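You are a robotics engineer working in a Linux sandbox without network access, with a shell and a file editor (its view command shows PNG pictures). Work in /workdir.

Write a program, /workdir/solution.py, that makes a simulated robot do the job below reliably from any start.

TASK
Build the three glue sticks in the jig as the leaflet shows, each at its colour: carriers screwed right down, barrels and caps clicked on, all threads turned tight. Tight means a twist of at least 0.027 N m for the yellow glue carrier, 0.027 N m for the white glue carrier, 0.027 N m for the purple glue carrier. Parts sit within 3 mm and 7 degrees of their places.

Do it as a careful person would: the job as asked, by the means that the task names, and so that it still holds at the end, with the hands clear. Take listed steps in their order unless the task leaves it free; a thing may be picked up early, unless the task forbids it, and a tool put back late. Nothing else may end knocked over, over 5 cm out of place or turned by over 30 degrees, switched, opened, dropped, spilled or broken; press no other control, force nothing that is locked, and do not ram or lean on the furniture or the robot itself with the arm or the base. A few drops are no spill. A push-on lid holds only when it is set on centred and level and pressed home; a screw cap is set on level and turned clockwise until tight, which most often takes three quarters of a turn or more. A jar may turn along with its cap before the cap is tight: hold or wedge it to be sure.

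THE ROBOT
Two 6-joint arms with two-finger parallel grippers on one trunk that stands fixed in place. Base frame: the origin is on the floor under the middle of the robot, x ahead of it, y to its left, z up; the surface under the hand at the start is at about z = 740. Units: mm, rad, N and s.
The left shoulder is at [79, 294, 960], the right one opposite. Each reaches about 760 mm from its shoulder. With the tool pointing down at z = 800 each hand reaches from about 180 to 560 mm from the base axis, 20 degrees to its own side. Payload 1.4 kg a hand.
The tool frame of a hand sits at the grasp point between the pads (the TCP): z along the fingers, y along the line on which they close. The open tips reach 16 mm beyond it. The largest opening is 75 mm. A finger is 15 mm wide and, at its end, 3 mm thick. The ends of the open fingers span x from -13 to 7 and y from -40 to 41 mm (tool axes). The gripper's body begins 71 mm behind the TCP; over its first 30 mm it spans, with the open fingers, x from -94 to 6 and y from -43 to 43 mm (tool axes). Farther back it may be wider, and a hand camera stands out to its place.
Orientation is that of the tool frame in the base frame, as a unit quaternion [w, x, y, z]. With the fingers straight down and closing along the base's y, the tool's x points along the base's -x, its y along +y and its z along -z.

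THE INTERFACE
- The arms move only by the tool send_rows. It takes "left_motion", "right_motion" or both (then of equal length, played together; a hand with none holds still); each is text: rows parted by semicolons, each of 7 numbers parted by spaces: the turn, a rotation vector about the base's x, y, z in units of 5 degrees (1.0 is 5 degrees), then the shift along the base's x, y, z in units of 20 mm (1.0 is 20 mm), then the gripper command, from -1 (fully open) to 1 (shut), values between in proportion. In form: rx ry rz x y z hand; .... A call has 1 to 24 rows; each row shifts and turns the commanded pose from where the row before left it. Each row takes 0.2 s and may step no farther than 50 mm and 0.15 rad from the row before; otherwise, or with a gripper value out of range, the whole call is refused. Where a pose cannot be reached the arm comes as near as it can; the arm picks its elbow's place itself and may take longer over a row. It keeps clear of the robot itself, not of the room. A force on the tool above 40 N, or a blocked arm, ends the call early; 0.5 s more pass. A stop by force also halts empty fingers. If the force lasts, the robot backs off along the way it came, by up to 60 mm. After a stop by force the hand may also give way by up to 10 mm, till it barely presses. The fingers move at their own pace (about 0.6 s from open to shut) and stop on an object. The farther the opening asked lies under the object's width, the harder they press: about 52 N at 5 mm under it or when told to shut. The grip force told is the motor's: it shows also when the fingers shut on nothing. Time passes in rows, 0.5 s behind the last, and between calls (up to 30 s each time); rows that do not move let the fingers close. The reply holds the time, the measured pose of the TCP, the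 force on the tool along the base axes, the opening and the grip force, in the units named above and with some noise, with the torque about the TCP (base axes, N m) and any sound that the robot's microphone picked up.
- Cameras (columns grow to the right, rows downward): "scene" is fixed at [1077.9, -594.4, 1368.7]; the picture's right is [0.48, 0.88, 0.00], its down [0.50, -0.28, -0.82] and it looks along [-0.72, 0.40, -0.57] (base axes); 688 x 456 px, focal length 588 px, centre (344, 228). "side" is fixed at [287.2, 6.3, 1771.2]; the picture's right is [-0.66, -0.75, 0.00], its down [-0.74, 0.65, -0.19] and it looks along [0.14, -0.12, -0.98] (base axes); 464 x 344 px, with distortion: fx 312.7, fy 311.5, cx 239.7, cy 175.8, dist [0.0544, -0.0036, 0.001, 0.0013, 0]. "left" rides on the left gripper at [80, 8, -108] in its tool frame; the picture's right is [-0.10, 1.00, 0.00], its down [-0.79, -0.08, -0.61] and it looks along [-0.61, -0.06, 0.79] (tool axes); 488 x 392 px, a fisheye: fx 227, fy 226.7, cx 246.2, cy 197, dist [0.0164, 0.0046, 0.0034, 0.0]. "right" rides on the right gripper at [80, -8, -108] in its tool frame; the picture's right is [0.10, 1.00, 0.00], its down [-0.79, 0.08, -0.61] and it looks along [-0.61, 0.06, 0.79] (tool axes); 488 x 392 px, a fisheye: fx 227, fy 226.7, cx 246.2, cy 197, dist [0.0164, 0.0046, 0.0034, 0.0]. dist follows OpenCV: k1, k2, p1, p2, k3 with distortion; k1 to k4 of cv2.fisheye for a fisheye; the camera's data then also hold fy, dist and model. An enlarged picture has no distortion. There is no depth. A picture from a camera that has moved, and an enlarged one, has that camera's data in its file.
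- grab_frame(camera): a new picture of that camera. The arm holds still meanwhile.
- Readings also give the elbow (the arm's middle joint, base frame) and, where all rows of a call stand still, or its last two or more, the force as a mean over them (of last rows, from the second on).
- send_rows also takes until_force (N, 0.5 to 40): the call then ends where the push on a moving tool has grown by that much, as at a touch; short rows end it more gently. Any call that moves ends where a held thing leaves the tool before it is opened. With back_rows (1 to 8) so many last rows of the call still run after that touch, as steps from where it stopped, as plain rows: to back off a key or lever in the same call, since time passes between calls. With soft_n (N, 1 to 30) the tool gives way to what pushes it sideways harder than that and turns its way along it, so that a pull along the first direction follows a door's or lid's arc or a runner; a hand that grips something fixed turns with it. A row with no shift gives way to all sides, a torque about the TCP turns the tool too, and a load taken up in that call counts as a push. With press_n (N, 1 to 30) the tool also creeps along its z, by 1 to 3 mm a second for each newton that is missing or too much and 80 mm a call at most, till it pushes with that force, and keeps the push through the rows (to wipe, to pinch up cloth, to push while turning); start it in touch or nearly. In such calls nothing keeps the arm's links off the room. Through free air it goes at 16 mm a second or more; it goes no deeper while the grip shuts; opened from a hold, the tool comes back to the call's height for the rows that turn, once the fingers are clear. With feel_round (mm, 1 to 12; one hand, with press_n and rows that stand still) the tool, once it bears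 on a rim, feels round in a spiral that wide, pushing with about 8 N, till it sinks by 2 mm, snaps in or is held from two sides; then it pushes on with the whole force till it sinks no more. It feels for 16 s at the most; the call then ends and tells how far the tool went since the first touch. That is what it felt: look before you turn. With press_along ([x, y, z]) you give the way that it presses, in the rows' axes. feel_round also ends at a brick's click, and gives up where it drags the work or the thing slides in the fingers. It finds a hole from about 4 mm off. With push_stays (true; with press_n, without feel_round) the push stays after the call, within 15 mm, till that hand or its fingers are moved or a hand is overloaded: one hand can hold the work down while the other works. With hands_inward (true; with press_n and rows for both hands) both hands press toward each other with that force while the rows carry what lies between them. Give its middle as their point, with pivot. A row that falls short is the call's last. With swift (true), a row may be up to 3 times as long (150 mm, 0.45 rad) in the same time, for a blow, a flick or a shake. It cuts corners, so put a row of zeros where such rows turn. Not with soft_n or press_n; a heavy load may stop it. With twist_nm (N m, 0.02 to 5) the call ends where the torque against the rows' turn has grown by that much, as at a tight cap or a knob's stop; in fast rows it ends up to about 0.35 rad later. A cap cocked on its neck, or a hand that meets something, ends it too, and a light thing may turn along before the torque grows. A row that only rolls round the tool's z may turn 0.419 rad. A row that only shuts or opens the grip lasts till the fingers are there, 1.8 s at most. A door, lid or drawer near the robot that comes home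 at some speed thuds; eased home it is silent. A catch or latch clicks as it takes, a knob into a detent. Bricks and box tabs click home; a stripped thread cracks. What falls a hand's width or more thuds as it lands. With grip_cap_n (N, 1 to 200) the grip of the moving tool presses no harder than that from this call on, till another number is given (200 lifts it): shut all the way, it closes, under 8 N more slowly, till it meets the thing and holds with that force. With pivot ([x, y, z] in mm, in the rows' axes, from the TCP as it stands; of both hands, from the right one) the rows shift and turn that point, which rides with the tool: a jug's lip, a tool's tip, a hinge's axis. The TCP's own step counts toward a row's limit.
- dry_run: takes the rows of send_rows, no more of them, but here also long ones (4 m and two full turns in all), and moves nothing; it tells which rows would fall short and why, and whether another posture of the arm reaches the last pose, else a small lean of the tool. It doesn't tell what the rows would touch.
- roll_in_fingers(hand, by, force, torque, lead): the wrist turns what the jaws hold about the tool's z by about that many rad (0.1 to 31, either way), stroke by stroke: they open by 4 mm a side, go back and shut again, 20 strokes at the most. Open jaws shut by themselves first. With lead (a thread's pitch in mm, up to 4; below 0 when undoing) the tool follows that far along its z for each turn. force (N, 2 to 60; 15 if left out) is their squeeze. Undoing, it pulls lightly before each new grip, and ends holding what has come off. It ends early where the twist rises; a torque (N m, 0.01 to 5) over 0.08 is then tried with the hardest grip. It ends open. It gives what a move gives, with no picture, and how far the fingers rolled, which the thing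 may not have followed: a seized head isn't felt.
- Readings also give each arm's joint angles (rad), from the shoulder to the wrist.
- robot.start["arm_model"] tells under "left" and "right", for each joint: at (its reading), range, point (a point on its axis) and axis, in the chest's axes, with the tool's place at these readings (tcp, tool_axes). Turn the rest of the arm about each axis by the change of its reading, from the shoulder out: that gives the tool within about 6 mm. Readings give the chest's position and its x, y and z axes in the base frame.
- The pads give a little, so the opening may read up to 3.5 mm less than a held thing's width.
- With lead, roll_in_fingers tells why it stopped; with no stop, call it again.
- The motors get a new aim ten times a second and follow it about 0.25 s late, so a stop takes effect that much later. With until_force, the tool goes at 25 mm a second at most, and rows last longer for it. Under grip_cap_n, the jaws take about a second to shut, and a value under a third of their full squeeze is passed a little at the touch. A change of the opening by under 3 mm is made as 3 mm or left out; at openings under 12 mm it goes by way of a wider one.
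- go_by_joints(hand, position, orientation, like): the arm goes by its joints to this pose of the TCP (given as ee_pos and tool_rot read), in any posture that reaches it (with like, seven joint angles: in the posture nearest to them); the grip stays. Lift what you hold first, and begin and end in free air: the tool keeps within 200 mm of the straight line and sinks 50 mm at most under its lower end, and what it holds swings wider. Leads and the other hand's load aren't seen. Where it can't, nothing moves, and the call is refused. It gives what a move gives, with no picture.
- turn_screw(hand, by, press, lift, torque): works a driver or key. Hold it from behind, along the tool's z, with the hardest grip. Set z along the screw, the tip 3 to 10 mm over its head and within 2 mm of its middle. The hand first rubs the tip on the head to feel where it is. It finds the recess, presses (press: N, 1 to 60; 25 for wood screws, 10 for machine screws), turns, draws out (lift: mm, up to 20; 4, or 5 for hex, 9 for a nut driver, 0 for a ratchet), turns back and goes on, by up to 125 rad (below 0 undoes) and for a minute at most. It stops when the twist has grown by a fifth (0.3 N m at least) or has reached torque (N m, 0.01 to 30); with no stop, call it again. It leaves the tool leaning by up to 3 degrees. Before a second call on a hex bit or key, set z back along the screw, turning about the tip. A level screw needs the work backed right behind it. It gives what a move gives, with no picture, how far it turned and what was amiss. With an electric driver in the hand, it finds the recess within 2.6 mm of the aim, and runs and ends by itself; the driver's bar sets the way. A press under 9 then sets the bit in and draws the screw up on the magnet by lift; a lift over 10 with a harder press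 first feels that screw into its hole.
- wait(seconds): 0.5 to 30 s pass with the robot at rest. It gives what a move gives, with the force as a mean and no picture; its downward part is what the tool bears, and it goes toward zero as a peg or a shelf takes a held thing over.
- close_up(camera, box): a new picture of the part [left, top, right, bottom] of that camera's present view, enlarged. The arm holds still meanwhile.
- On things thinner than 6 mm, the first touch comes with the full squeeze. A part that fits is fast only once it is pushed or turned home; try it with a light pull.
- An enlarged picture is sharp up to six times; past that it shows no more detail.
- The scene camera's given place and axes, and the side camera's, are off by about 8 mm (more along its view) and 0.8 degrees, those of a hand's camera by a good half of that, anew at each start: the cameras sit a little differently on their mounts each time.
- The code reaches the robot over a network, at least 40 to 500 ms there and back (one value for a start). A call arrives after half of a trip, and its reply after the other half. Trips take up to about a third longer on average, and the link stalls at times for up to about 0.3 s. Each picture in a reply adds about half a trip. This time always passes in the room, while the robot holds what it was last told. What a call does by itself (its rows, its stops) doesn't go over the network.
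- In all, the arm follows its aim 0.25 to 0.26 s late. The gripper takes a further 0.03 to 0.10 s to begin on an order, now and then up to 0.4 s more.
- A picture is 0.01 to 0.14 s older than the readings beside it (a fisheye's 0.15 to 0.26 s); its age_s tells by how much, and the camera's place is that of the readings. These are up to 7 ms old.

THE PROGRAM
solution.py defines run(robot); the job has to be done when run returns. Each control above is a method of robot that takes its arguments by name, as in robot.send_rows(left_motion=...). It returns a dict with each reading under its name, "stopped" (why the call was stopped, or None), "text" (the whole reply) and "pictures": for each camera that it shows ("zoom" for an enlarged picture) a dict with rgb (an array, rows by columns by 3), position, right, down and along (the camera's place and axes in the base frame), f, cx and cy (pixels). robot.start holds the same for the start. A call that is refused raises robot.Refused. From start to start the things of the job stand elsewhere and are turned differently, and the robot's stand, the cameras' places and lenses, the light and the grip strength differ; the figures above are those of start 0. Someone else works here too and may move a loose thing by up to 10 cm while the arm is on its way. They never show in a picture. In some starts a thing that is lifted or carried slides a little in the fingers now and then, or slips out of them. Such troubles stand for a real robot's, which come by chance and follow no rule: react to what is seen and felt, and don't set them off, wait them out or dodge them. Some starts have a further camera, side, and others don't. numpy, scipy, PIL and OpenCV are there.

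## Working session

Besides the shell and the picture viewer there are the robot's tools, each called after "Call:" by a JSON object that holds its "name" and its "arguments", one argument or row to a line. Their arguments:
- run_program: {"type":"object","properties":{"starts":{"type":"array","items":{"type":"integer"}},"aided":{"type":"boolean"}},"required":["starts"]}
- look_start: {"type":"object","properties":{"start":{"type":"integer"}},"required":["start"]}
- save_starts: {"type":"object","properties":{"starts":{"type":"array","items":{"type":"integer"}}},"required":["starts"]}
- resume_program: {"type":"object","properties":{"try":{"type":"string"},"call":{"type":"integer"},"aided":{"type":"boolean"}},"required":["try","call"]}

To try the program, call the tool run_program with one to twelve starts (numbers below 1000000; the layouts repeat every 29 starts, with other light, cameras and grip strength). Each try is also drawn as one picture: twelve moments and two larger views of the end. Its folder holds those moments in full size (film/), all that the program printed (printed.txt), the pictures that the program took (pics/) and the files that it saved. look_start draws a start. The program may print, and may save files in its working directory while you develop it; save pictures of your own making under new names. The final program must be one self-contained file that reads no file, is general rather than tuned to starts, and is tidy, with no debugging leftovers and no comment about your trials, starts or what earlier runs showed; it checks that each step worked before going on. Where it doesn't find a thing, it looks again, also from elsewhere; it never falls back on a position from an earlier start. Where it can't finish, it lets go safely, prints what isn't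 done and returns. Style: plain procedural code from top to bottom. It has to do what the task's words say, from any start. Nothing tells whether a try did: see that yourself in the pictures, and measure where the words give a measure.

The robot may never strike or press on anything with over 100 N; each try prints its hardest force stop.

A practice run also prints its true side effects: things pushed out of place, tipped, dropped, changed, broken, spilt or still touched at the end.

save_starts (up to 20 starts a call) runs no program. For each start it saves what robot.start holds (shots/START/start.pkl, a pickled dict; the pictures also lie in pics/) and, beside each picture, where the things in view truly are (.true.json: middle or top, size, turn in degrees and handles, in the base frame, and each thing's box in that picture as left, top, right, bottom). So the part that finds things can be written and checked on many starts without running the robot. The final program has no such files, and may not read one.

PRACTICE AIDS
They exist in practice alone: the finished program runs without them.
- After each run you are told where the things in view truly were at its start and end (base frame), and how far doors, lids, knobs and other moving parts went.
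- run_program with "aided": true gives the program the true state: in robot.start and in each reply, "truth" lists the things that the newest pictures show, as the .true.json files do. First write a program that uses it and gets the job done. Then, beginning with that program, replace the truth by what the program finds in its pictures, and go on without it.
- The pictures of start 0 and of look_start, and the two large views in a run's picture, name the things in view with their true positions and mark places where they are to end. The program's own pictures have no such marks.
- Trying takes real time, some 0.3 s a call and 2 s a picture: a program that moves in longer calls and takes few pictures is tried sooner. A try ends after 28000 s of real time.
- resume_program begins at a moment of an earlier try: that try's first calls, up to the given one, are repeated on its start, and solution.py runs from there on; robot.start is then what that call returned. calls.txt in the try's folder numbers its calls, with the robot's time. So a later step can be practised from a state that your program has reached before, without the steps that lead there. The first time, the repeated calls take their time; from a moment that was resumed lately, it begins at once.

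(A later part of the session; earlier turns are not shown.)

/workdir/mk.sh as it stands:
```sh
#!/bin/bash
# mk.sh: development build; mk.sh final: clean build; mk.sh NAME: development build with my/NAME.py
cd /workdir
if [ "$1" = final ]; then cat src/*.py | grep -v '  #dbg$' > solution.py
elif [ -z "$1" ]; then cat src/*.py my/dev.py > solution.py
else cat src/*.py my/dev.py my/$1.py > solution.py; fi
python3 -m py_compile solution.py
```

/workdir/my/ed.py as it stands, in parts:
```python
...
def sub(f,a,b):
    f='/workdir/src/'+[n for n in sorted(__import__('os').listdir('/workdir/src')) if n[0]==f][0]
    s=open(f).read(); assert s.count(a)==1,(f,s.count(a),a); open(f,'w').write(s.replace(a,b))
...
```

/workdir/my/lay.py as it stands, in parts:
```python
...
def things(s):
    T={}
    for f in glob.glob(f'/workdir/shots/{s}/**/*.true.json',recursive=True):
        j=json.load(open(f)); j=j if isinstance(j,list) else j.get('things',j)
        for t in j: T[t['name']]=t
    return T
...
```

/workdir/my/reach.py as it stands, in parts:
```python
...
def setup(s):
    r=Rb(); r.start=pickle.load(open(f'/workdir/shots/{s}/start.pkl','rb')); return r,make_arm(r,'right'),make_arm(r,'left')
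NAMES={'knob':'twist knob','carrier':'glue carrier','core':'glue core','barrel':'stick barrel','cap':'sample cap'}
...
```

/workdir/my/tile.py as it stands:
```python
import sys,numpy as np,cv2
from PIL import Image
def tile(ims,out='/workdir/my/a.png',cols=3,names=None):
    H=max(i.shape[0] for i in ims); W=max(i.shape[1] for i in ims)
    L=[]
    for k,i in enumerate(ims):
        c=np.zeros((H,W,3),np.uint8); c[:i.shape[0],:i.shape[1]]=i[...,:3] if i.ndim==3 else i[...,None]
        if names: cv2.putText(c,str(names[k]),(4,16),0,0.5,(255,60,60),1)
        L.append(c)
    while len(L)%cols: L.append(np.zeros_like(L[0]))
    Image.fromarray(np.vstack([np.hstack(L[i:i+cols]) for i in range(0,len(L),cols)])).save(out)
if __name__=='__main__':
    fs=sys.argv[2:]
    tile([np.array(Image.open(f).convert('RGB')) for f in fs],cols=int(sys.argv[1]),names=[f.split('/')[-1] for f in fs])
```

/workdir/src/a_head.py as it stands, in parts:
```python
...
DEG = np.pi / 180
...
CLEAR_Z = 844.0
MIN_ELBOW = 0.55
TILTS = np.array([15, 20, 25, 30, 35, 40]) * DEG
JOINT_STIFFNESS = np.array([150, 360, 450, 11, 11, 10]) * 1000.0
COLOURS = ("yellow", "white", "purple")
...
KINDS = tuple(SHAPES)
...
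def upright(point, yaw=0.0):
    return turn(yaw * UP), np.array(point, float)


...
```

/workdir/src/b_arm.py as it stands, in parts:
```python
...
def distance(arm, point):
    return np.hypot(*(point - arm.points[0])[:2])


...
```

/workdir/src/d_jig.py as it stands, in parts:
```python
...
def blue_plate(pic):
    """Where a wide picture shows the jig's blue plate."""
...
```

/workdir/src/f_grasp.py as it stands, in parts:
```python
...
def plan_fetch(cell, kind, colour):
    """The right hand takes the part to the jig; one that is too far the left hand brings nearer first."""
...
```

```bash
cd /workdir && cat src/g_build.py
```

```text
# ---------------------------------------------------------------- fitting the parts

def stack_picture(job, height):
    """A picture of a socket and a part so high over it, with the jig found anew in it; or None."""
    cell, top = job.cell, height + min(height_of(job.kind), 70)
    pic = close_picture(job.arm, socket_of(cell, job.colour, top / 2 - 8)[1], top / 2 + 26)
    edges = visible_edges(pic, "jig", cell.jig, stacked(cell) + [(job.kind, socket_of(cell, job.colour, height))])
    guess = upright(cell.jig[1], yaw_of(cell.jig[0]))
    jig, match = locate(pic, lambda _: edges, [guess], 7, 7, 0.005)
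    if match < 0.82:
        jig, match = max((jig, match), locate(pic, lambda _: edges, [guess], 16, 16, 0.005, 7), key=lambda find: find[1])
    note("stack", "jig", pic, jig, match)  #dbg
    job.jig_match = match  #dbg
    if match < 0.6:
        return None
    cell.jig = jig
    return pic


def sight(job):
    """See where the held part is, counted from its socket. Tells whether it could."""
    cell = job.cell
    height = compose(tool_pose(job.arm), job.held)[1][2] - socket_of(cell, job.colour)[1][2]
    pic = stack_picture(job, height) if holding(job) else None
    part = pic and held_pose(job, pic, socket_of(cell, job.colour, SOCKET_DEPTH)[1][2] - 0.3)
    if part:
        job.place = compose(inverse(socket_of(cell, job.colour)), part)
        print("  sight", job.place[1], "lean", np.degrees(job.place[0][:2, 2]), "yaw %.1f" % np.degrees(wrap(yaw_of(job.place[0]), 60 * DEG)), "m %.2f %.2f" % (job.jig_match, job.match), "held", job.held[1], "F", job.arm.force)  #dbg
    return bool(part)


def steer(job, point):
    """Step the held part from where it was seen to a point over its socket, upright and in line with it."""
    R = job.place[0] if lean_of(job.place[0]) < 0.8 * DEG else levelled(job.place[0])
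    if job.kind == "knob":
        R = turn(-wrap(yaw_of(R), 60 * DEG) * UP) @ R
    socket = socket_of(job.cell, job.colour)
    now, goal = (compose(socket, compose(part, inverse(job.held))) for part in (job.place, (R, np.array(point))))
    send(job.arm, rows_between(now, goal, 4, 0.04) + [STILL] * 2)
    return sight(job)


def wiggle(job):
    """Circle a little, so that a part that is caught on an edge finds its way."""
    spin = 2 * DEG if job.kind == "knob" else 0.0
    poses = [upright([0, 0, 0])]
    poses += [upright([r * np.cos(a), r * np.sin(a), 0], spin * np.sin(1.5 * a))
              for r, a in zip(np.linspace(1, 3.5, 16), np.arange(16) * np.pi / 4)]
    send(job.arm, [rows_between(a, b, 10, 1)[0] for a, b in zip(poses, poses[1:] + poses[:1])] + [STILL] * 2)
    return sight(job)


def line_up(job, aside):
    """Glide down to just over the part's entry, with every step toward the socket's axis."""
    entry, close = ENTRY[job.kind], 0.35 if job.kind in ("knob", "cap") else 0.9
    for attempt in range(4):
        for gap in (9, 5.5, 2.5):
            if (gap == 9 or job.place[1][2] > entry + gap + 1) and not steer(job, [*aside, entry + gap]):
                return False
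        if np.linalg.norm(job.place[1][:2] - aside) < close * (1.3 + attempt / 2):
            break
    return True


def slide_to(job, point):
    """Lower the held part to a point; if it stays short, step again and wiggle. Tells whether it is still seen."""
    for attempt in range(3):
        if job.place[1][2] < point[2] + 2.2:
            break
        blocked = attempt == 2 or attempt == 1 and job.arm.force[2] > 3
        if not (wiggle(job) if blocked else steer(job, point)):
            return False
        if blocked:
            break
    return True


def slide_down(job):
    """Slide the held part down by its stages; where it catches, lift it and try again."""
    stages = STAGES[job.kind]
    for aside in ([0, 0], [0, 0], [0.7, 0], [-0.7, 0], [0, 0.6], [0, -0.6], [1.5, 0], [-1.5, 0]):
        if not sight(job) or job.place[1][2] > stages[0] + 2.2 and not line_up(job, aside):
            return False
        for stage in stages:
            if not slide_to(job, [*aside, stage]):
                return False
            if job.place[1][2] > stage + 2.2:
                print("caught", job.kind, job.place[1])  #dbg
                nudge(job.arm, (job.place[1][2] - stage + 5) * UP)
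                break
        else:
            return True
    return False


def pushing(arm, anchor, lever, force):
    """The aim at which the soft joints push straight down with this force, lever mm from the tool."""
    here = anchor[0], np.r_[anchor[1][:2], arm.read[1][2]]
    joints = solve_joints(arm, here)[0]
    pose, slopes = forward(arm, joints)
    torques = slopes.T @ np.r_[-force * UP, np.cross(lever, -force * UP)]
    return compose(compose(forward(arm, joints + torques / JOINT_STIFFNESS)[0], inverse(pose)), here)


def press_home(job):
    """Push harder and harder, keeping the stick upright. Tells whether the part snapped or took the hardest push."""
    arm = job.arm
    arm.aim = anchor = arm.read
    arm.heard, home = "", False
    lever = arm.read[0] @ job.held[1]
    for force in range(3, 46, 3):
        anchor = shifted(anchor, -0.5 * (job.place[1] + 25 * job.place[0][:, 2]) * [1, 1, 0])
        ran = send(arm, rows_between(arm.aim, pushing(arm, anchor, lever, force), 4, 0.03) + [STILL] * 4)
        home = "snap" in arm.heard or arm.force[2] > HARDEST_PUSH or not ran and force > 25
        if home or not ran or not sight(job) or np.hypot(*job.place[1][:2]) > 8:
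            break
    print("pressed", force, arm.force[2], arm.heard)  #dbg
    if not ran:
        force = arm.force[2]
        arm.aim = pushing(arm, anchor, lever, force)
    for share in (0.5, 0.1, 0, 0):
        send(arm, rows_between(arm.aim, pushing(arm, anchor, lever, share * force), 4, 0.03) + [STILL] * 2)
    return home


def stack_height(job, expected):
    """How high the free part stands on its socket's axis, or None if it is not there."""
    kind = job.kind
    pic = stack_picture(job, expected)
    if pic is None:
        return None
    socket = socket_of(job.cell, job.colour)

    def edges_at(pose):
        return visible_edges(pic, kind, pose, floor=socket[1][2] + SOCKET_DEPTH)

    heights = np.arange(REST[kind] - 2, max(expected + 8, STAGES[kind][-1] + 3), 1.0)
    scores = [edge_scores(pic, edges_at(pose), pose, np.zeros((1, 3)))[0]
              for pose in (socket_of(job.cell, job.colour, height) for height in heights)]
    pose, match = locate(pic, edges_at, [socket_of(job.cell, job.colour, heights[np.argmax(scores)])], 1.5, 0, 0.01)
    R, p = compose(inverse(socket), pose)
    note("free", kind, pic, pose, match)  #dbg
    print("  free", kind, p, "lean", np.degrees(R[:2, 2]), "m %.2f %.2f" % (job.jig_match, match))  #dbg
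    return p[2] if match > 0.45 and np.hypot(*p[:2]) < 3 and lean_of(R) < 5 * DEG else None


def stroke_yaws(job):
    """A tilt, and the yaws of the longest clockwise stroke that the hand can make round the socket."""
    arm, parts = job.arm, obstacles(job.cell, job.kind, job.colour)
    feet = [socket_of(job.cell, job.colour, height)[1] for height in (REST["carrier"], STAGES["carrier"][-1] + 10)]
    best = job.tilt, [job.goal_yaw]
    for tilt in TILTS[:-1]:
        yaws = []
        for yaw in heading(arm, feet[0]) + np.arange(80, -81, -8) * DEG:
            tools = [grasp_pose(foot, yaw, tilt, TIP["carrier"]) for foot in feet]
            free = is_clear(tools[0], 38, parts) and all(reachable(arm, tool) for tool in tools)
            yaws = yaws + [yaw] if free else []
            best = max(best, (tilt, yaws), key=lambda stroke: len(stroke[1]))
        if len(best[1]) > 15:
            break
    return best


def screw_down(job):
    """Turn the carrier down stroke by stroke, and on at the bottom till it slips in a light grip."""
    arm, rest, height = job.arm, REST["carrier"], min(job.place[1][2], STAGES["carrier"][-1] + 2)
    tilt, yaws = stroke_yaws(job)
    yaw, sweep, past_bottom, heights = job.goal_yaw, yaws[0] - yaws[-1], 0.0, []
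    print("strokes", np.degrees(tilt), np.degrees([yaws[0], yaws[-1]]))  #dbg

    def tool(yaw, height):
        return grasp_pose(socket_of(job.cell, job.colour, height)[1], yaw, tilt, TIP["carrier"] - 0.5)

    while past_bottom < 150 * DEG:
        set_grip(arm, 38)
        back = np.linspace(yaw, yaws[0], 2 + int(abs(yaws[0] - yaw) / (8 * DEG)))
        move(arm, *(tool(a, height + 1) for a in back[1:]), step_mm=8, step_turn=0.149)
        height = stack_height(job, height)
        heights.append(height)
        if height is None or len(heights) > 60 or len(heights) > 720 * DEG / sweep and heights[0] - height < 2:
            return False
        past_bottom += sweep if height < rest + 1.2 else 0
        move(arm, tool(yaws[0], height), step_mm=8, rest=1)
        set_grip(arm, 0, grip_cap_n=9)
        heights_on = np.maximum(height - THREAD_PITCH * (yaws[0] - np.array(yaws)) / (2 * np.pi), rest)
        move(arm, tool(yaws[0], height - 2), *(tool(a, h - 3) for a, h in zip(yaws[1:], heights_on[1:])), step_turn=0.075)
        yaw, height = yaws[-1], heights_on[-1]
        job.place = upright(height * UP)
    return True


def grip_again(job, height):
    """Grip the part where it stands so high on its stick. Tells whether it is held."""
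    print("!! grip again", job.kind, job.colour, height)  #dbg
    job.yaw = job.goal_yaw
    set_grip(job.arm, open_width(job.kind))
    return close_on(job, socket_of(job.cell, job.colour, height))


def fetch(cell, kind, colour):
    """Bring a part over its socket in the right hand. Gives that job, or None."""
    for _ in range(8):
        if (kind, colour) not in cell.loose and not search(cell, kind, colour):
            return None
        job = plan_fetch(cell, kind, colour)
        if job is None:
            print("!! no plan")  #dbg
            return None
        print("== plan", kind, colour, job.arm.side, np.degrees([job.tilt, job.yaw, job.goal_yaw]), job.goal[1], "t", job.arm.robot.last["time_s"])  #dbg
        if not take(job):
            continue
        if not lift(job) and holding(job):
            print("!! unseen in hand")  #dbg
            set_down(job, 20)
        elif not holding(job) or not carry(job, ENTRY[kind] - REST[kind] + 14 if job.into_jig else 14):
            note_loss(job)
        elif job.into_jig:
            return job
        else:
            set_down(job, 14)
    return None


def install(cell, kind, colour):
    """Fetch a part and fit it, with a fresh grip after each failure. Tells whether it sits fast at its end."""
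    job = None
    for attempt in range(5):
        job = job or fetch(cell, kind, colour)
        if job is None:
            return False
        down = slide_down(job)
        if not down and holding(job):
            job = put_aside(job)
            continue
        if kind == "carrier":
            fast = screw_down(job)
        else:
            fast = kind in ("knob", "core") or down and press_home(job)
        let_go(job)
        height = stack_height(job, job.place[1][2])
        print("INSTALLED", kind, colour, fast, height)  #dbg
        if height is None:
            job = note_loss(job)
        elif fast and abs(height - REST[kind]) < 1.2:
            return True
        elif attempt == 4 or not grip_again(job, height):
            set_grip(job.arm, open_width(kind))
            break
    return False


# ---------------------------------------------------------------- the job

def set_up(robot, right, left):
    """Calibrate both arms on the jig, read its labels and survey both sides of it. Gives the cell, or None."""
    park(left)
    jig = calibrate(right, blue_plate(robot.start["pictures"]["scene"]))
    sockets = jig and read_labels(right, jig)
    if not sockets:
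        return None
    cell = SimpleNamespace(right=right, left=left, jig=jig, sockets=sockets, loose={}, weights={}, last_seen={},
                           vacated=[], built={colour: [] for colour in COLOURS})
    take_turn(cell, left)
    jig_from_left = calibrate(left, jig[1])
    if jig_from_left:
        left.frame = compose(jig, inverse(jig_from_left))
    for side in (-1, 1):
        survey(cell, jig[1] + [-20, 280 * side, 0])
    return cell


def build(cell):
    """Do the leaflet's steps in their order, within each step the nearest part first."""
    for step, kind in enumerate(KINDS):
        for colour in sorted(COLOURS, key=lambda c: distance(cell.right, cell.loose.get((kind, c), cell.jig)[1])):
            if len(cell.built[colour]) == step:
                checkpoint(kind + "_" + colour, cell)  #dbg
                if install(cell, kind, colour):
                    cell.built[colour].append(kind)


def run(robot):
    right, left = make_arm(robot, "right"), make_arm(robot, "left")
    cell = set_up(robot, right, left)
    if cell:
        build(cell)
        build(cell)
    park(left)
    park(right)
    for colour in COLOURS:
        missing = [kind for kind in KINDS if not cell or kind not in cell.built[colour]]
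        if missing:
            print("Not done on the %s stick: %s." % (colour, ", ".join(missing)))
```

```bash
cd /workdir && ./mk.sh && cat my/dev.py my/reach.py my/lay.py my/sm.py my/dbg.py my/e_drop.py && ls && ls my
```

```text
import pickle, time, traceback, sys
NCALL=[0]
np.set_printoptions(precision=2,suppress=True,linewidth=200)
def extra(r): return ' | '.join(l for l in r['text'].split('\n') if not l.startswith(('left_','right_','time_s','chest','right joints','left joints','stops so far')))
class Rec:
    def __init__(s,robot): s.r=robot; s.start=robot.start; s.Refused=robot.Refused; s.say=False; s.last=robot.start; s.reply=robot.start; s.log=open('calls_full.txt','w',buffering=1)
    def __getattr__(s,n):
        def f(**k):
            r=getattr(s.r,n)(**k); NCALL[0]+=1; s.reply=r
            if 'time_s' in r and 'right_ee_pos' in r:
                s.last=r
                h=k.get('hand') or ('left' if 'left_motion' in k else 'right')
                t=' '.join(map(str,('  [%d %.0fs]'%(BASE[0]+NCALL[0],r['time_s']),n,h[0],{a:b for a,b in k.items() if 'motion' not in a},r[h+'_ee_pos'],'F',r[h+'_ft_force'],'T',r[h+'_torque'],'op',r[h+'_opening'],r[h+'_finger_force'],r['stopped'] or '',extra(r)[:400])))
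                s.log.write(t+'\n')
                if s.say or r['stopped'] or extra(r): print(t)
            elif 'heard' in r.get('text',''): print('PICTURE HEARD',r['text'])
            return r
        return f
def truth(r): return {t['name']:t for t in r.get('truth',[])}
NAMES={'knob':'twist knob','carrier':'glue carrier','core':'glue core','barrel':'stick barrel','cap':'sample cap'}
real_run=run
def run(robot):
    sys.stdout=open('out.txt','w',buffering=1)
    robot=Rec(robot); t0=time.time()
    try: (globals().get('body') or real_run)(robot)
    except Exception: traceback.print_exc(file=sys.stdout)
    print('END real %.0f cpu %.0f sim %.0f calls %d'%(time.time()-t0,time.process_time(),robot.last['time_s'],NCALL[0]))
def strip(o):
    if isinstance(o,dict): return {k:strip(v) for k,v in o.items() if k not in('tones','edges','fingers','robot')}
    if isinstance(o,SimpleNamespace): return SimpleNamespace(**strip(vars(o)))
    if isinstance(o,(list,tuple)): return type(o)(strip(v) for v in o)
    return o
NN=[0,None]
def note(*a):
    a=list(strip(a)); same=a[2]['rgb'] is NN[1]; NN[1]=a[2]['rgb']
    a[2]['rgb']=None if same else cv2.imencode('.png',a[2]['rgb'],[cv2.IMWRITE_PNG_COMPRESSION,1])[1]
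    a[2]['call']=BASE[0]+NCALL[0]
    with open('notes.pkl','ab') as f: pickle.dump(a,f)
    print('#%d'%NN[0],end=' '); NN[0]+=1
BASE=[0]
def checkpoint(name,state):
    print('CHECKPOINT',name,'call',BASE[0]+NCALL[0]); pickle.dump((BASE[0]+NCALL[0],strip(state)),open('ck_%s.pkl'%name,'wb'))
def restore(robot,run,name):
    BASE[0],state=pickle.load(open('/workdir/runs/%s/ck_%s.pkl'%(run,name),'rb'))
    def fix(o):
        if isinstance(o,SimpleNamespace):
            if hasattr(o,'side'): o.robot=robot
            for v in list(vars(o).values()): fix(v)
        elif isinstance(o,dict): [fix(v) for v in o.values()]
        elif isinstance(o,(list,tuple)): [fix(v) for v in o]
    fix(state); return state
def show(p): return '%s ax %s yaw %.1f'%(p[1],np.degrees(np.arcsin(p[0][:2,2])),np.degrees(yaw_of(p[0])))
from dbg import *
from lay import things
class Rb: pass
def setup(s):
    r=Rb(); r.start=pickle.load(open(f'/workdir/shots/{s}/start.pkl','rb')); return r,make_arm(r,'right'),make_arm(r,'left')
NAMES={'knob':'twist knob','carrier':'glue carrier','core':'glue core','barrel':'stick barrel','cap':'sample cap'}
if __name__=='__main__':
  for s in range(29):
    r,R,L=setup(s); T=things(s); jig=blue_plate(r.start['pictures']['scene'])
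    out='%2d jig %s sock %s'%(s,jig[:2],[int(distance(R,jig+[0,y,0])) for y in(80,0,-80)])
    for k in NAMES:
        out+=' %s %s'%(k[:3],sorted(int(distance(R,np.array(T[c+' '+NAMES[k]]['centre']))) for c in COLOURS))
    print(out,R.points[0],L.points[0][:2],'side' in r.start['pictures'])
import json,glob,numpy as np
def things(s):
    T={}
    for f in glob.glob(f'/workdir/shots/{s}/**/*.true.json',recursive=True):
        j=json.load(open(f)); j=j if isinstance(j,list) else j.get('things',j)
        for t in j: T[t['name']]=t
    return T
if __name__=='__main__':
    T=things(0)
    for k,t in T.items(): print(k,{a:b for a,b in t.items() if a not in('name','box')}) if 'white' in k or not any(c in k for c in('yellow','purple')) else 0
import sys,glob,re
for d in sorted(glob.glob('/workdir/runs/%03d_start*'%int(sys.argv[1]))):
    try: L=open(d+'/out.txt').read().split('\n')
    except Exception: print(d,'no out'); continue
    ins=[l.split() for l in L if l.startswith('INSTALLED')]
    print(d.split('/')[-1],'inst',len(ins),'bad',[' '.join(i[1:4])+' '+i[4][:5] for i in ins if i[3]!='True' or i[4]=='None'],'plans',sum(l.startswith('== plan') for l in L),'left',sum(l.startswith('== plan') and 'left' in l for l in L),
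      'sights',sum(' sight ' in l for l in L),'caught',[l.split()[1] for l in L if l.startswith('caught')],'press',[l.split()[1] for l in L if l.startswith('pressed')],[l for l in L if l.startswith('END')])
    shown=0
    for i,l in enumerate(L):
        if shown<9 and ((l.startswith('  [') and not l.endswith('heard: snap')) or l.startswith(('Not done','!!','PICTURE')) or 'Error' in l or 'Refused' in l) or l.startswith('Not done'): shown+=1; print('    L%d'%(i+1),re.sub(' +',' ',re.sub(r'T \[.*?\] ','',l))[:int(sys.argv[2]) if len(sys.argv)>2 else 200])
import sys,pickle,glob,time
sys.path.insert(0,'/workdir/my')
from tile import tile
import numpy as np, cv2
np.set_printoptions(precision=2,suppress=True,linewidth=200)
def src(*names):
    fs=sorted(glob.glob('/workdir/src/*.py')); return ''.join(open(f).read() for f in fs if not names or f.split('/')[-1][0] in names)
def load(n,s=None):
    f=sorted(glob.glob(f'/workdir/runs/{n:03d}_start{"*" if s is None else s}/log.pkl'))[0]
    return pickle.load(open(f,'rb'))
def pics(L,kind='zoom'):
    out=[]; last=None
    for i,(n,k,r) in enumerate(L):
        if 'left_ee_pos' in r: last=r
        for c,p in r.get('pictures',{}).items():
            if kind is None or c==kind: out.append(dict(p,i=i,cam=k.get('camera',c),last=last,truth=r.get('truth')))
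    return out
exec(src())
def draw(pic,edges,pose,im=None,col=(255,0,0)):
    im=pic['rgb'].copy() if im is None else im
    if len(edges)==0: return im
    uv,n=image_edges(pic,edges,pose)
    for u in uv: cv2.circle(im,(int(np.clip(u[0]-0.5,-999,999)*16),int(np.clip(u[1]-0.5,-999,999)*16)),14,col,-1,cv2.LINE_AA,4)
    return im
def flip(im): return np.ascontiguousarray(im[::-1,::-1])
def folder(r,s=None): return sorted(glob.glob('/workdir/runs/%03d_start%s'%(int(r),'*' if s is None else s)))[0]
def notes(r,s=None,want=None):
    out=[]; last=None
    with open(folder(r,s)+'/notes.pkl','rb') as f:
        while True:
            try: n=pickle.load(f)
            except Exception: break
            if n[2]['rgb'] is None: n[2]['rgb']=last
            last=n[2]['rgb']; out.append(n)
    return out
def pic_of(n): return dict(n[2],rgb=cv2.imdecode(n[2]['rgb'],cv2.IMREAD_COLOR))
def note(*a): pass
def show(p): return '%s ax %s yaw %.1f'%(p[1],np.degrees(np.arcsin(p[0][:2,2])),np.degrees(yaw_of(p[0])))
import re
def body(robot):
    cell=restore(robot,'026_start0','knob_white'); arm=cell.left
    for y in (280,130):
      for tilt in (0,15,30):
        for yaw in (0,-45,-80,45):
            out=[]
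            for z in (765,830,890,950):
                a=(tool_axes(yaw*DEG,tilt*DEG),np.array([400.,y,z]))
                rows=rows_between(arm.read,a,5000,10)+[np.r_[0,0,0,-0.5,0,0]]*23
                t=robot.dry_run(left_motion='; '.join(' '.join('%.4f'%v for v in (*r,-1)) for r in rows))['text']
                m=re.search(r'row (\d+)',t)
                out.append((400-10*(int(m[1])-1),'body' if 'body' in t else 'other') if m else None)
            print('MAP',y,tilt,yaw,out)
    print(t)
    arm=cell.right
    spots=iter([(350,-60),(360,-330),(370,-200),(330,-130),(560,-330),(350,-260),(420,-30),(380,-380)])
    for kind,colour in [('knob','white'),('carrier','yellow'),('core','yellow'),('cap','white'),('cap','purple'),('barrel','white'),('cap','yellow'),('barrel','purple')]:
        job=plan_move(cell,arm,kind,colour,upright([*next(spots),744]),False,40*DEG)
        if job and take(job) and lift(job):
            carry(job,clear_level(cell)-744); set_grip(arm,open_width(kind)); send(arm,[STILL]*5)
            cell.last_seen[kind,colour]=tool_pose(arm)[1]
    survey(cell,np.array([380,-200,0.]))
    pic=still_picture(arm); note('wide','-',pic,None,0)
    for t in robot.reply['truth']: print('TRUTH',{k:v for k,v in t.items() if k!='box'})
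    checkpoint('dropped',cell)
__pycache__
mk.sh
my
pics
runs
shots
solution.py
src
start0
a.png
b.png
base.py
cal2.py
cam.py
dbg.py
dev.py
dist.py
dist2.py
e1.py
e10.py
e11.py
e12.py
e13.py
e14.py
e15.py
e16.py
e17.py
e18.py
e2.py
e3.py
e4.py
e5.py
e6.py
e7.py
e8.py
e9.py
e_drop.py
e_hunt.py
ed.py
f1.py
f2.py
f3.py
f4.py
f5.py
f6.py
fing.pkl
fit0.py
fs.py
jigcal.py
k1.py
kcal.py
kin.py
lay.py
lay2.py
lg.sh
logs.py
reach.py
sf2.py
shapecal.py
shapefit.py
shapes.pkl
sheet.py
sheet_scene_0.png
sheet_scene_12.png
sheet_scene_24.png
sm.py
src_old
t1.py
t2.py
tile.py
vn.py
x.py
```

```bash
cd /workdir/my && cat > pl.py <<'E'
from reach import *
import dbg,sys
def cell_of(s):
    r,R,L=setup(s); T=things(s)
    j=[t for n,t in T.items() if 'jig' in n][0]
    jig=upright([*j['centre'][:2],752.],0)
    jig=upright(blue_plate(r.start['pictures']['scene']),0)
    cell=SimpleNamespace(right=R,left=L,jig=jig,sockets=dict(yellow=80.,white=0.,purple=-80.),loose={},weights={},last_seen={},vacated=[],built={c:[] for c in COLOURS})
    for k in KINDS:
        for c in COLOURS:
            t=T[c+' '+NAMES[k]]; cell.loose[k,c]=upright([*t['centre'][:2],744.],t['yaw']*DEG)
    return cell
if __name__=='__main__':
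  dbg.MIN_ELBOW=float(sys.argv[1])
  for s in range(29):
    cell=cell_of(s); out=[]
    for step,kind in enumerate(KINDS):
        for colour in sorted(COLOURS, key=lambda c: distance(cell.right, cell.loose.get((kind, c), cell.jig)[1])):
            o=''
            for _ in range(3):
                job=plan_fetch(cell,kind,colour)
                if job is None: o+='NONE'; break
                o+=job.arm.side[0]+'%d'%round(job.tilt/DEG)
                cell.vacated.append(cell.loose.pop((kind,colour))[1])
                if job.into_jig: cell.built[colour].append(kind); break
                cell.loose[kind,colour]=job.goal
            out.append(o)
    print(s,cell.jig[1][:2],' '.join(out),flush=True)
E
(python3 pl.py 0.55 > pl55.txt &  python3 pl.py 0.7 > pl70.txt; wait); paste -d'\n' pl55.txt pl70.txt
```

```text
Traceback (most recent call last):
  File "/workdir/my/pl.py", line 16, in <module>
    cell=cell_of(s); out=[]
  File "/workdir/my/pl.py", line 5, in cell_of
    j=[t for n,t in T.items() if 'jig' in n][0]
      ~~~~~~~~~~~~~~~~~~~~~~~~~~~~~~~~~~~~~~^^^
IndexError: list index out of range
Traceback (most recent call last):
  File "/workdir/my/pl.py", line 16, in <module>
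    cell=cell_of(s); out=[]
  File "/workdir/my/pl.py", line 5, in cell_of
    j=[t for n,t in T.items() if 'jig' in n][0]
      ~~~~~~~~~~~~~~~~~~~~~~~~~~~~~~~~~~~~~~^^^
IndexError: list index out of range
```

```bash
cd /workdir/my && sed -i "/j=\[t for n,t in T.items() if 'jig' in n\]/d; /jig=upright(\[\*j\['centre'\]/d" pl.py && (python3 pl.py 0.55 > pl55.txt &  python3 pl.py 0.7 > pl70.txt; wait); paste -d'\n' pl55.txt pl70.txt
```

```text
0 [ 488. -208.] r15 r20 l15r15 r15 r15 r30 r15 r30 l20r15 r15 r15 r15 r15 r15 r15
0 [ 488. -208.] r15 r25 l15r15 r15 r15 r30 r20 r30 l20r15 r15 r15 r15 r15 r15 r15
1 [ 508. -104.] r30 l15r15 l15r15 r20 l15r15 l15r15 l20r20 l20r15 l25r15 r20 r15 r15 r15 r15 r20
1 [ 508. -104.] r30 l15r15 l15r15 r20 l15r15 l15r15 l25r20 l25r15 l25r15 r20 r15 r15 r15 r15 r20
2 [412. -84.] r15 r25 l15r15 r15 r15 r20 l15r15 l15r15 l15r15 r15 r15 r15 r15 r15 r15
2 [412. -84.] r20 r25 l15r15 r15 r15 r20 l15r15 l15r15 l15r15 r15 r15 r15 r15 r15 r15
3 [ 524. -304.] r15 r15 r20 r15 r15 r15 r25 r30 l15r15 r15 r20 r25 r15 r15 r15
3 [ 524. -304.] r15 r15 r20 r15 r15 r15 r25 r30 l15r15 r15 r20 r25 r15 r15 r15
4 [ 420. -132.] r15 r25 l15r15 r15 r15 r20 l15r15 l15r15 l15r15 r15 r15 r15 r15 r15 r15
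4 [ 420. -132.] r20 r25 l15r15 r15 r15 r20 l15r15 l15r15 l15r15 r15 r15 r15 r15 r15 r15
5 [ 404. -156.] r20 r30 l15r15 r15 r15 r20 l15r15 l15r15 l15r15 r15 r15 r15 r15 r15 r15
5 [ 404. -156.] r25 r30 l15r15 r15 r15 r25 l15r15 l15r15 l15r15 r15 r15 r15 r15 r15 r15
6 [ 516. -140.] r20 l15r15 l15r15 r15 r30 l15r15 r30 l15r15 l15r15 r15 r15 r15 r15 r15 r15
6 [ 516. -140.] r25 l15r15 l15r15 r15 r30 l15r15 r30 l15r15 l15r15 r15 r20 r15 r15 r15 r20
7 [ 580. -196.] r15 r30 l15r15 r20 r20 l15r15 r30 l20r15 l15r20 r20 r25 r25 r25 r15 r20
7 [ 580. -196.] r20 r30 l15r20 r25 r20 l15r15 r30 l20r20 l20r20 r25 r25 r30 r25 r20 r20
8 [568. -76.] r30 l15r30 l15r15 r30 r25 l15r15 l20r30 l15r20 l15r25 r25 r35 r20 r25 r20 r30
8 [568. -76.] r30 l15r30 l15r15 r30 r25 l15r15 l20r35 l15r20 l15r25 r25 r35 r20 r25 r20 r35
9 [460. -84.] r15 r25 l15r15 r15 r20 l15r15 r20 l15r15 l15r15 r15 r15 r15 r15 r15 r15
9 [460. -84.] r15 r30 l15r15 r15 r20 l15r15 r25 l15r15 l15r15 r15 r15 r15 r15 r15 r15
10 [ 520. -288.] r15 r20 l20r15 r15 r15 r25 r20 r30 l30r15 r15 r25 r30 r15 r15 r15
10 [ 520. -288.] r15 r20 l20r15 r15 r15 r25 r20 r30 l35r15 r20 r25 r35 r15 r15 r15
11 [ 564. -104.] l15r15 l15r25 l15r15 r25 l15r20 l15r15 l15r30 l15r15 l15r20 r25 r30 r20 r20 r15 r30
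11 [ 564. -104.] l20r20 l20r25 l20r15 r30 l20r20 l20r15 l20r30 l20r15 l20r20 r25 r30 r20 r25 r20 r30
12 [ 428. -116.] r15 r25 l15r15 r15 r15 l15r15 r20 r30 l15r15 r15 r15 r15 r15 r15 r15
12 [ 428. -116.] r15 r25 l15r15 r15 r20 l15r15 r20 l15r15 l15r15 r15 r15 r15 r15 r15 r15
13 [ 452. -204.] r25 l15r15 l15r15 r20 l15r15 l15r15 l20r15 l20r15 l20r15 r15 r15 r15 r15 r15 r15
13 [ 452. -204.] r30 l20r15 l20r15 r20 l20r15 l20r15 l20r15 l20r15 l20r15 r15 r15 r15 r15 r15 r15
14 [580. -68.] l20r25 l20r35 l20r15 r35 l20r25 l20r20 l25r35 l25r20 l25r25 r30 r35 r25 r25 r20 r35
14 [580. -68.] l20r25 l20r35 l20r20 r35 l20r25 l20r20 l25r35 l25r25 l30r30 r30 r40 r25 r30 r25 r35
15 [ 560. -148.] r30 l20r20 l20r15 r20 r30 l20r15 l25r25 l25r15 l25r15 r20 r25 r20 r15 r15 r25
15 [ 560. -148.] l25r15 l25r20 l25r15 r25 r30 l25r15 l25r25 l25r15 l25r20 r20 r25 r20 r20 r15 r25
16 [ 540. -240.] r15 r20 r30 r15 r15 r20 r25 l35r15 l30r15 r15 r15 r25 r15 r15 r15
16 [ 540. -240.] r15 r20 r30 r15 r15 r20 r25 l35r15 l30r15 r15 r15 r30 r15 r15 r15
17 [ 484. -212.] r15 r25 l15r15 r15 r15 r30 r20 l20r15 l20r15 r15 r15 r20 r15 r15 r15
17 [ 484. -212.] r15 r25 l15r15 r15 r15 r30 r25 l20r15 l20r15 r15 r15 r20 r15 r15 r15
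18 [ 532. -208.] r20 l30r15 l30r15 r15 r20 l15r15 l15r15 l15r15 l15r15 r15 r15 r20 r15 r15 r15
18 [ 532. -208.] r20 l30r15 l30r15 r15 r25 l15r15 l15r15 l15r15 l15r15 r15 r15 r20 r15 r15 r15
19 [ 452. -152.] r20 l15r15 l15r15 r15 r25 l15r15 l15r15 l15r15 l15r15 r15 r15 r15 r15 r15 r15
19 [ 452. -152.] r20 l15r15 l15r15 r15 r25 l15r15 l15r15 l15r15 l15r15 r15 r15 r15 r15 r15 r15
20 [ 460. -100.] r20 l15r15 l15r15 r15 r25 l15r15 r30 l15r15 l15r15 r15 r15 r15 r15 r15 r15
20 [ 460. -100.] r20 l15r15 l15r15 r15 r25 l15r15 r30 l15r15 l15r15 r15 r15 r15 r15 r15 r15
21 [ 464. -108.] l15r15 l15r15 l15r15 r20 r30 l15r15 l25r15 l15r15 l15r15 r15 r15 r15 r15 r15 r15
21 [ 464. -108.] l15r15 l15r15 l15r15 r20 r30 l15r15 l25r15 l20r15 l15r15 r15 r15 r15 r15 r15 r15
22 [ 516. -184.] r15 r20 l20r15 r15 r15 r25 r25 l25r15 l20r15 r15 r15 r15 r15 r15 r15
22 [ 516. -184.] r15 r25 l25r15 r15 r15 r25 r30 l25r15 l20r15 r15 r15 r20 r15 r15 r15
23 [ 512. -152.] r15 r25 l15r15 r15 r15 r25 r30 l15r15 l15r15 r15 r15 r20 r15 r15 r15
23 [ 512. -152.] r15 r30 l20r15 r15 r15 r30 r30 l15r15 l15r15 r15 r15 r20 r15 r15 r15
24 [ 476. -200.] r15 r25 l20r15 r15 r15 l15r15 r20 l15r15 l15r15 r15 r15 r20 r15 r15 r15
24 [ 476. -200.] r15 r30 l20r15 r15 r20 l15r15 r25 l20r15 l20r15 r15 r15 r20 r15 r15 r15
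25 [ 524. -204.] r20 r20 r25 r15 r15 r15 l25r15 l15r15 l15r15 r20 r25 r30 r15 r15 r15
25 [ 524. -204.] r20 r25 r30 r15 r15 r15 l25r15 l15r15 l15r15 r20 r25 r30 r15 r15 r15
26 [ 468. -248.] r20 r25 l30r15 r15 r15 r20 l30r15 l20r15 l15r15 r15 r15 r30 r15 r15 r15
26 [ 468. -248.] r20 r25 l30r15 r15 r15 r20 l30r15 l20r15 l15r15 r15 r20 r30 r15 r15 r15
27 [ 504. -156.] r25 l15r15 l15r15 r15 r20 l15r15 l15r15 l15r15 l15r15 r15 r15 r15 r15 r15 r15
27 [ 504. -156.] r25 l15r15 l15r15 r15 r25 l15r15 l20r15 l20r15 l20r15 r15 r15 r15 r15 r15 r15
28 [ 532. -204.] r15 r25 l15r15 r15 r15 r30 r25 l25r15 l25r15 r20 r20 r25 r15 r15 r15
28 [ 532. -204.] r15 r25 l15r15 r15 r15 r30 r30 l25r15 l25r15 r25 r25 r25 r15 r15 r15
```

```bash
cd /workdir && cat my/ed.py && python3 - <<'E'
import sys; sys.path.insert(0,'my')
from ed import *
sub('a','MIN_ELBOW = 0.55','MIN_ELBOW = 0.65')
sub('a','[15, 20, 25, 30, 35, 40]','[15, 20, 25, 30, 35, 40, 45]')
E
./mk.sh
```

```text
import re
def sub(f,a,b):
    f='/workdir/src/'+[n for n in sorted(__import__('os').listdir('/workdir/src')) if n[0]==f][0]
    s=open(f).read(); assert s.count(a)==1,(f,s.count(a),a); open(f,'w').write(s.replace(a,b))
def func(f,name,new):
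    f='/workdir/src/'+[n for n in sorted(__import__('os').listdir('/workdir/src')) if n[0]==f][0]
    s=open(f).read(); m=re.search(r'^def %s\(.*?(?=^\n\n|\Z)'%name,s,re.S|re.M); assert m,name
    open(f,'w').write(s[:m.start()]+new.strip('\n')+'\n'+s[m.end():])
```

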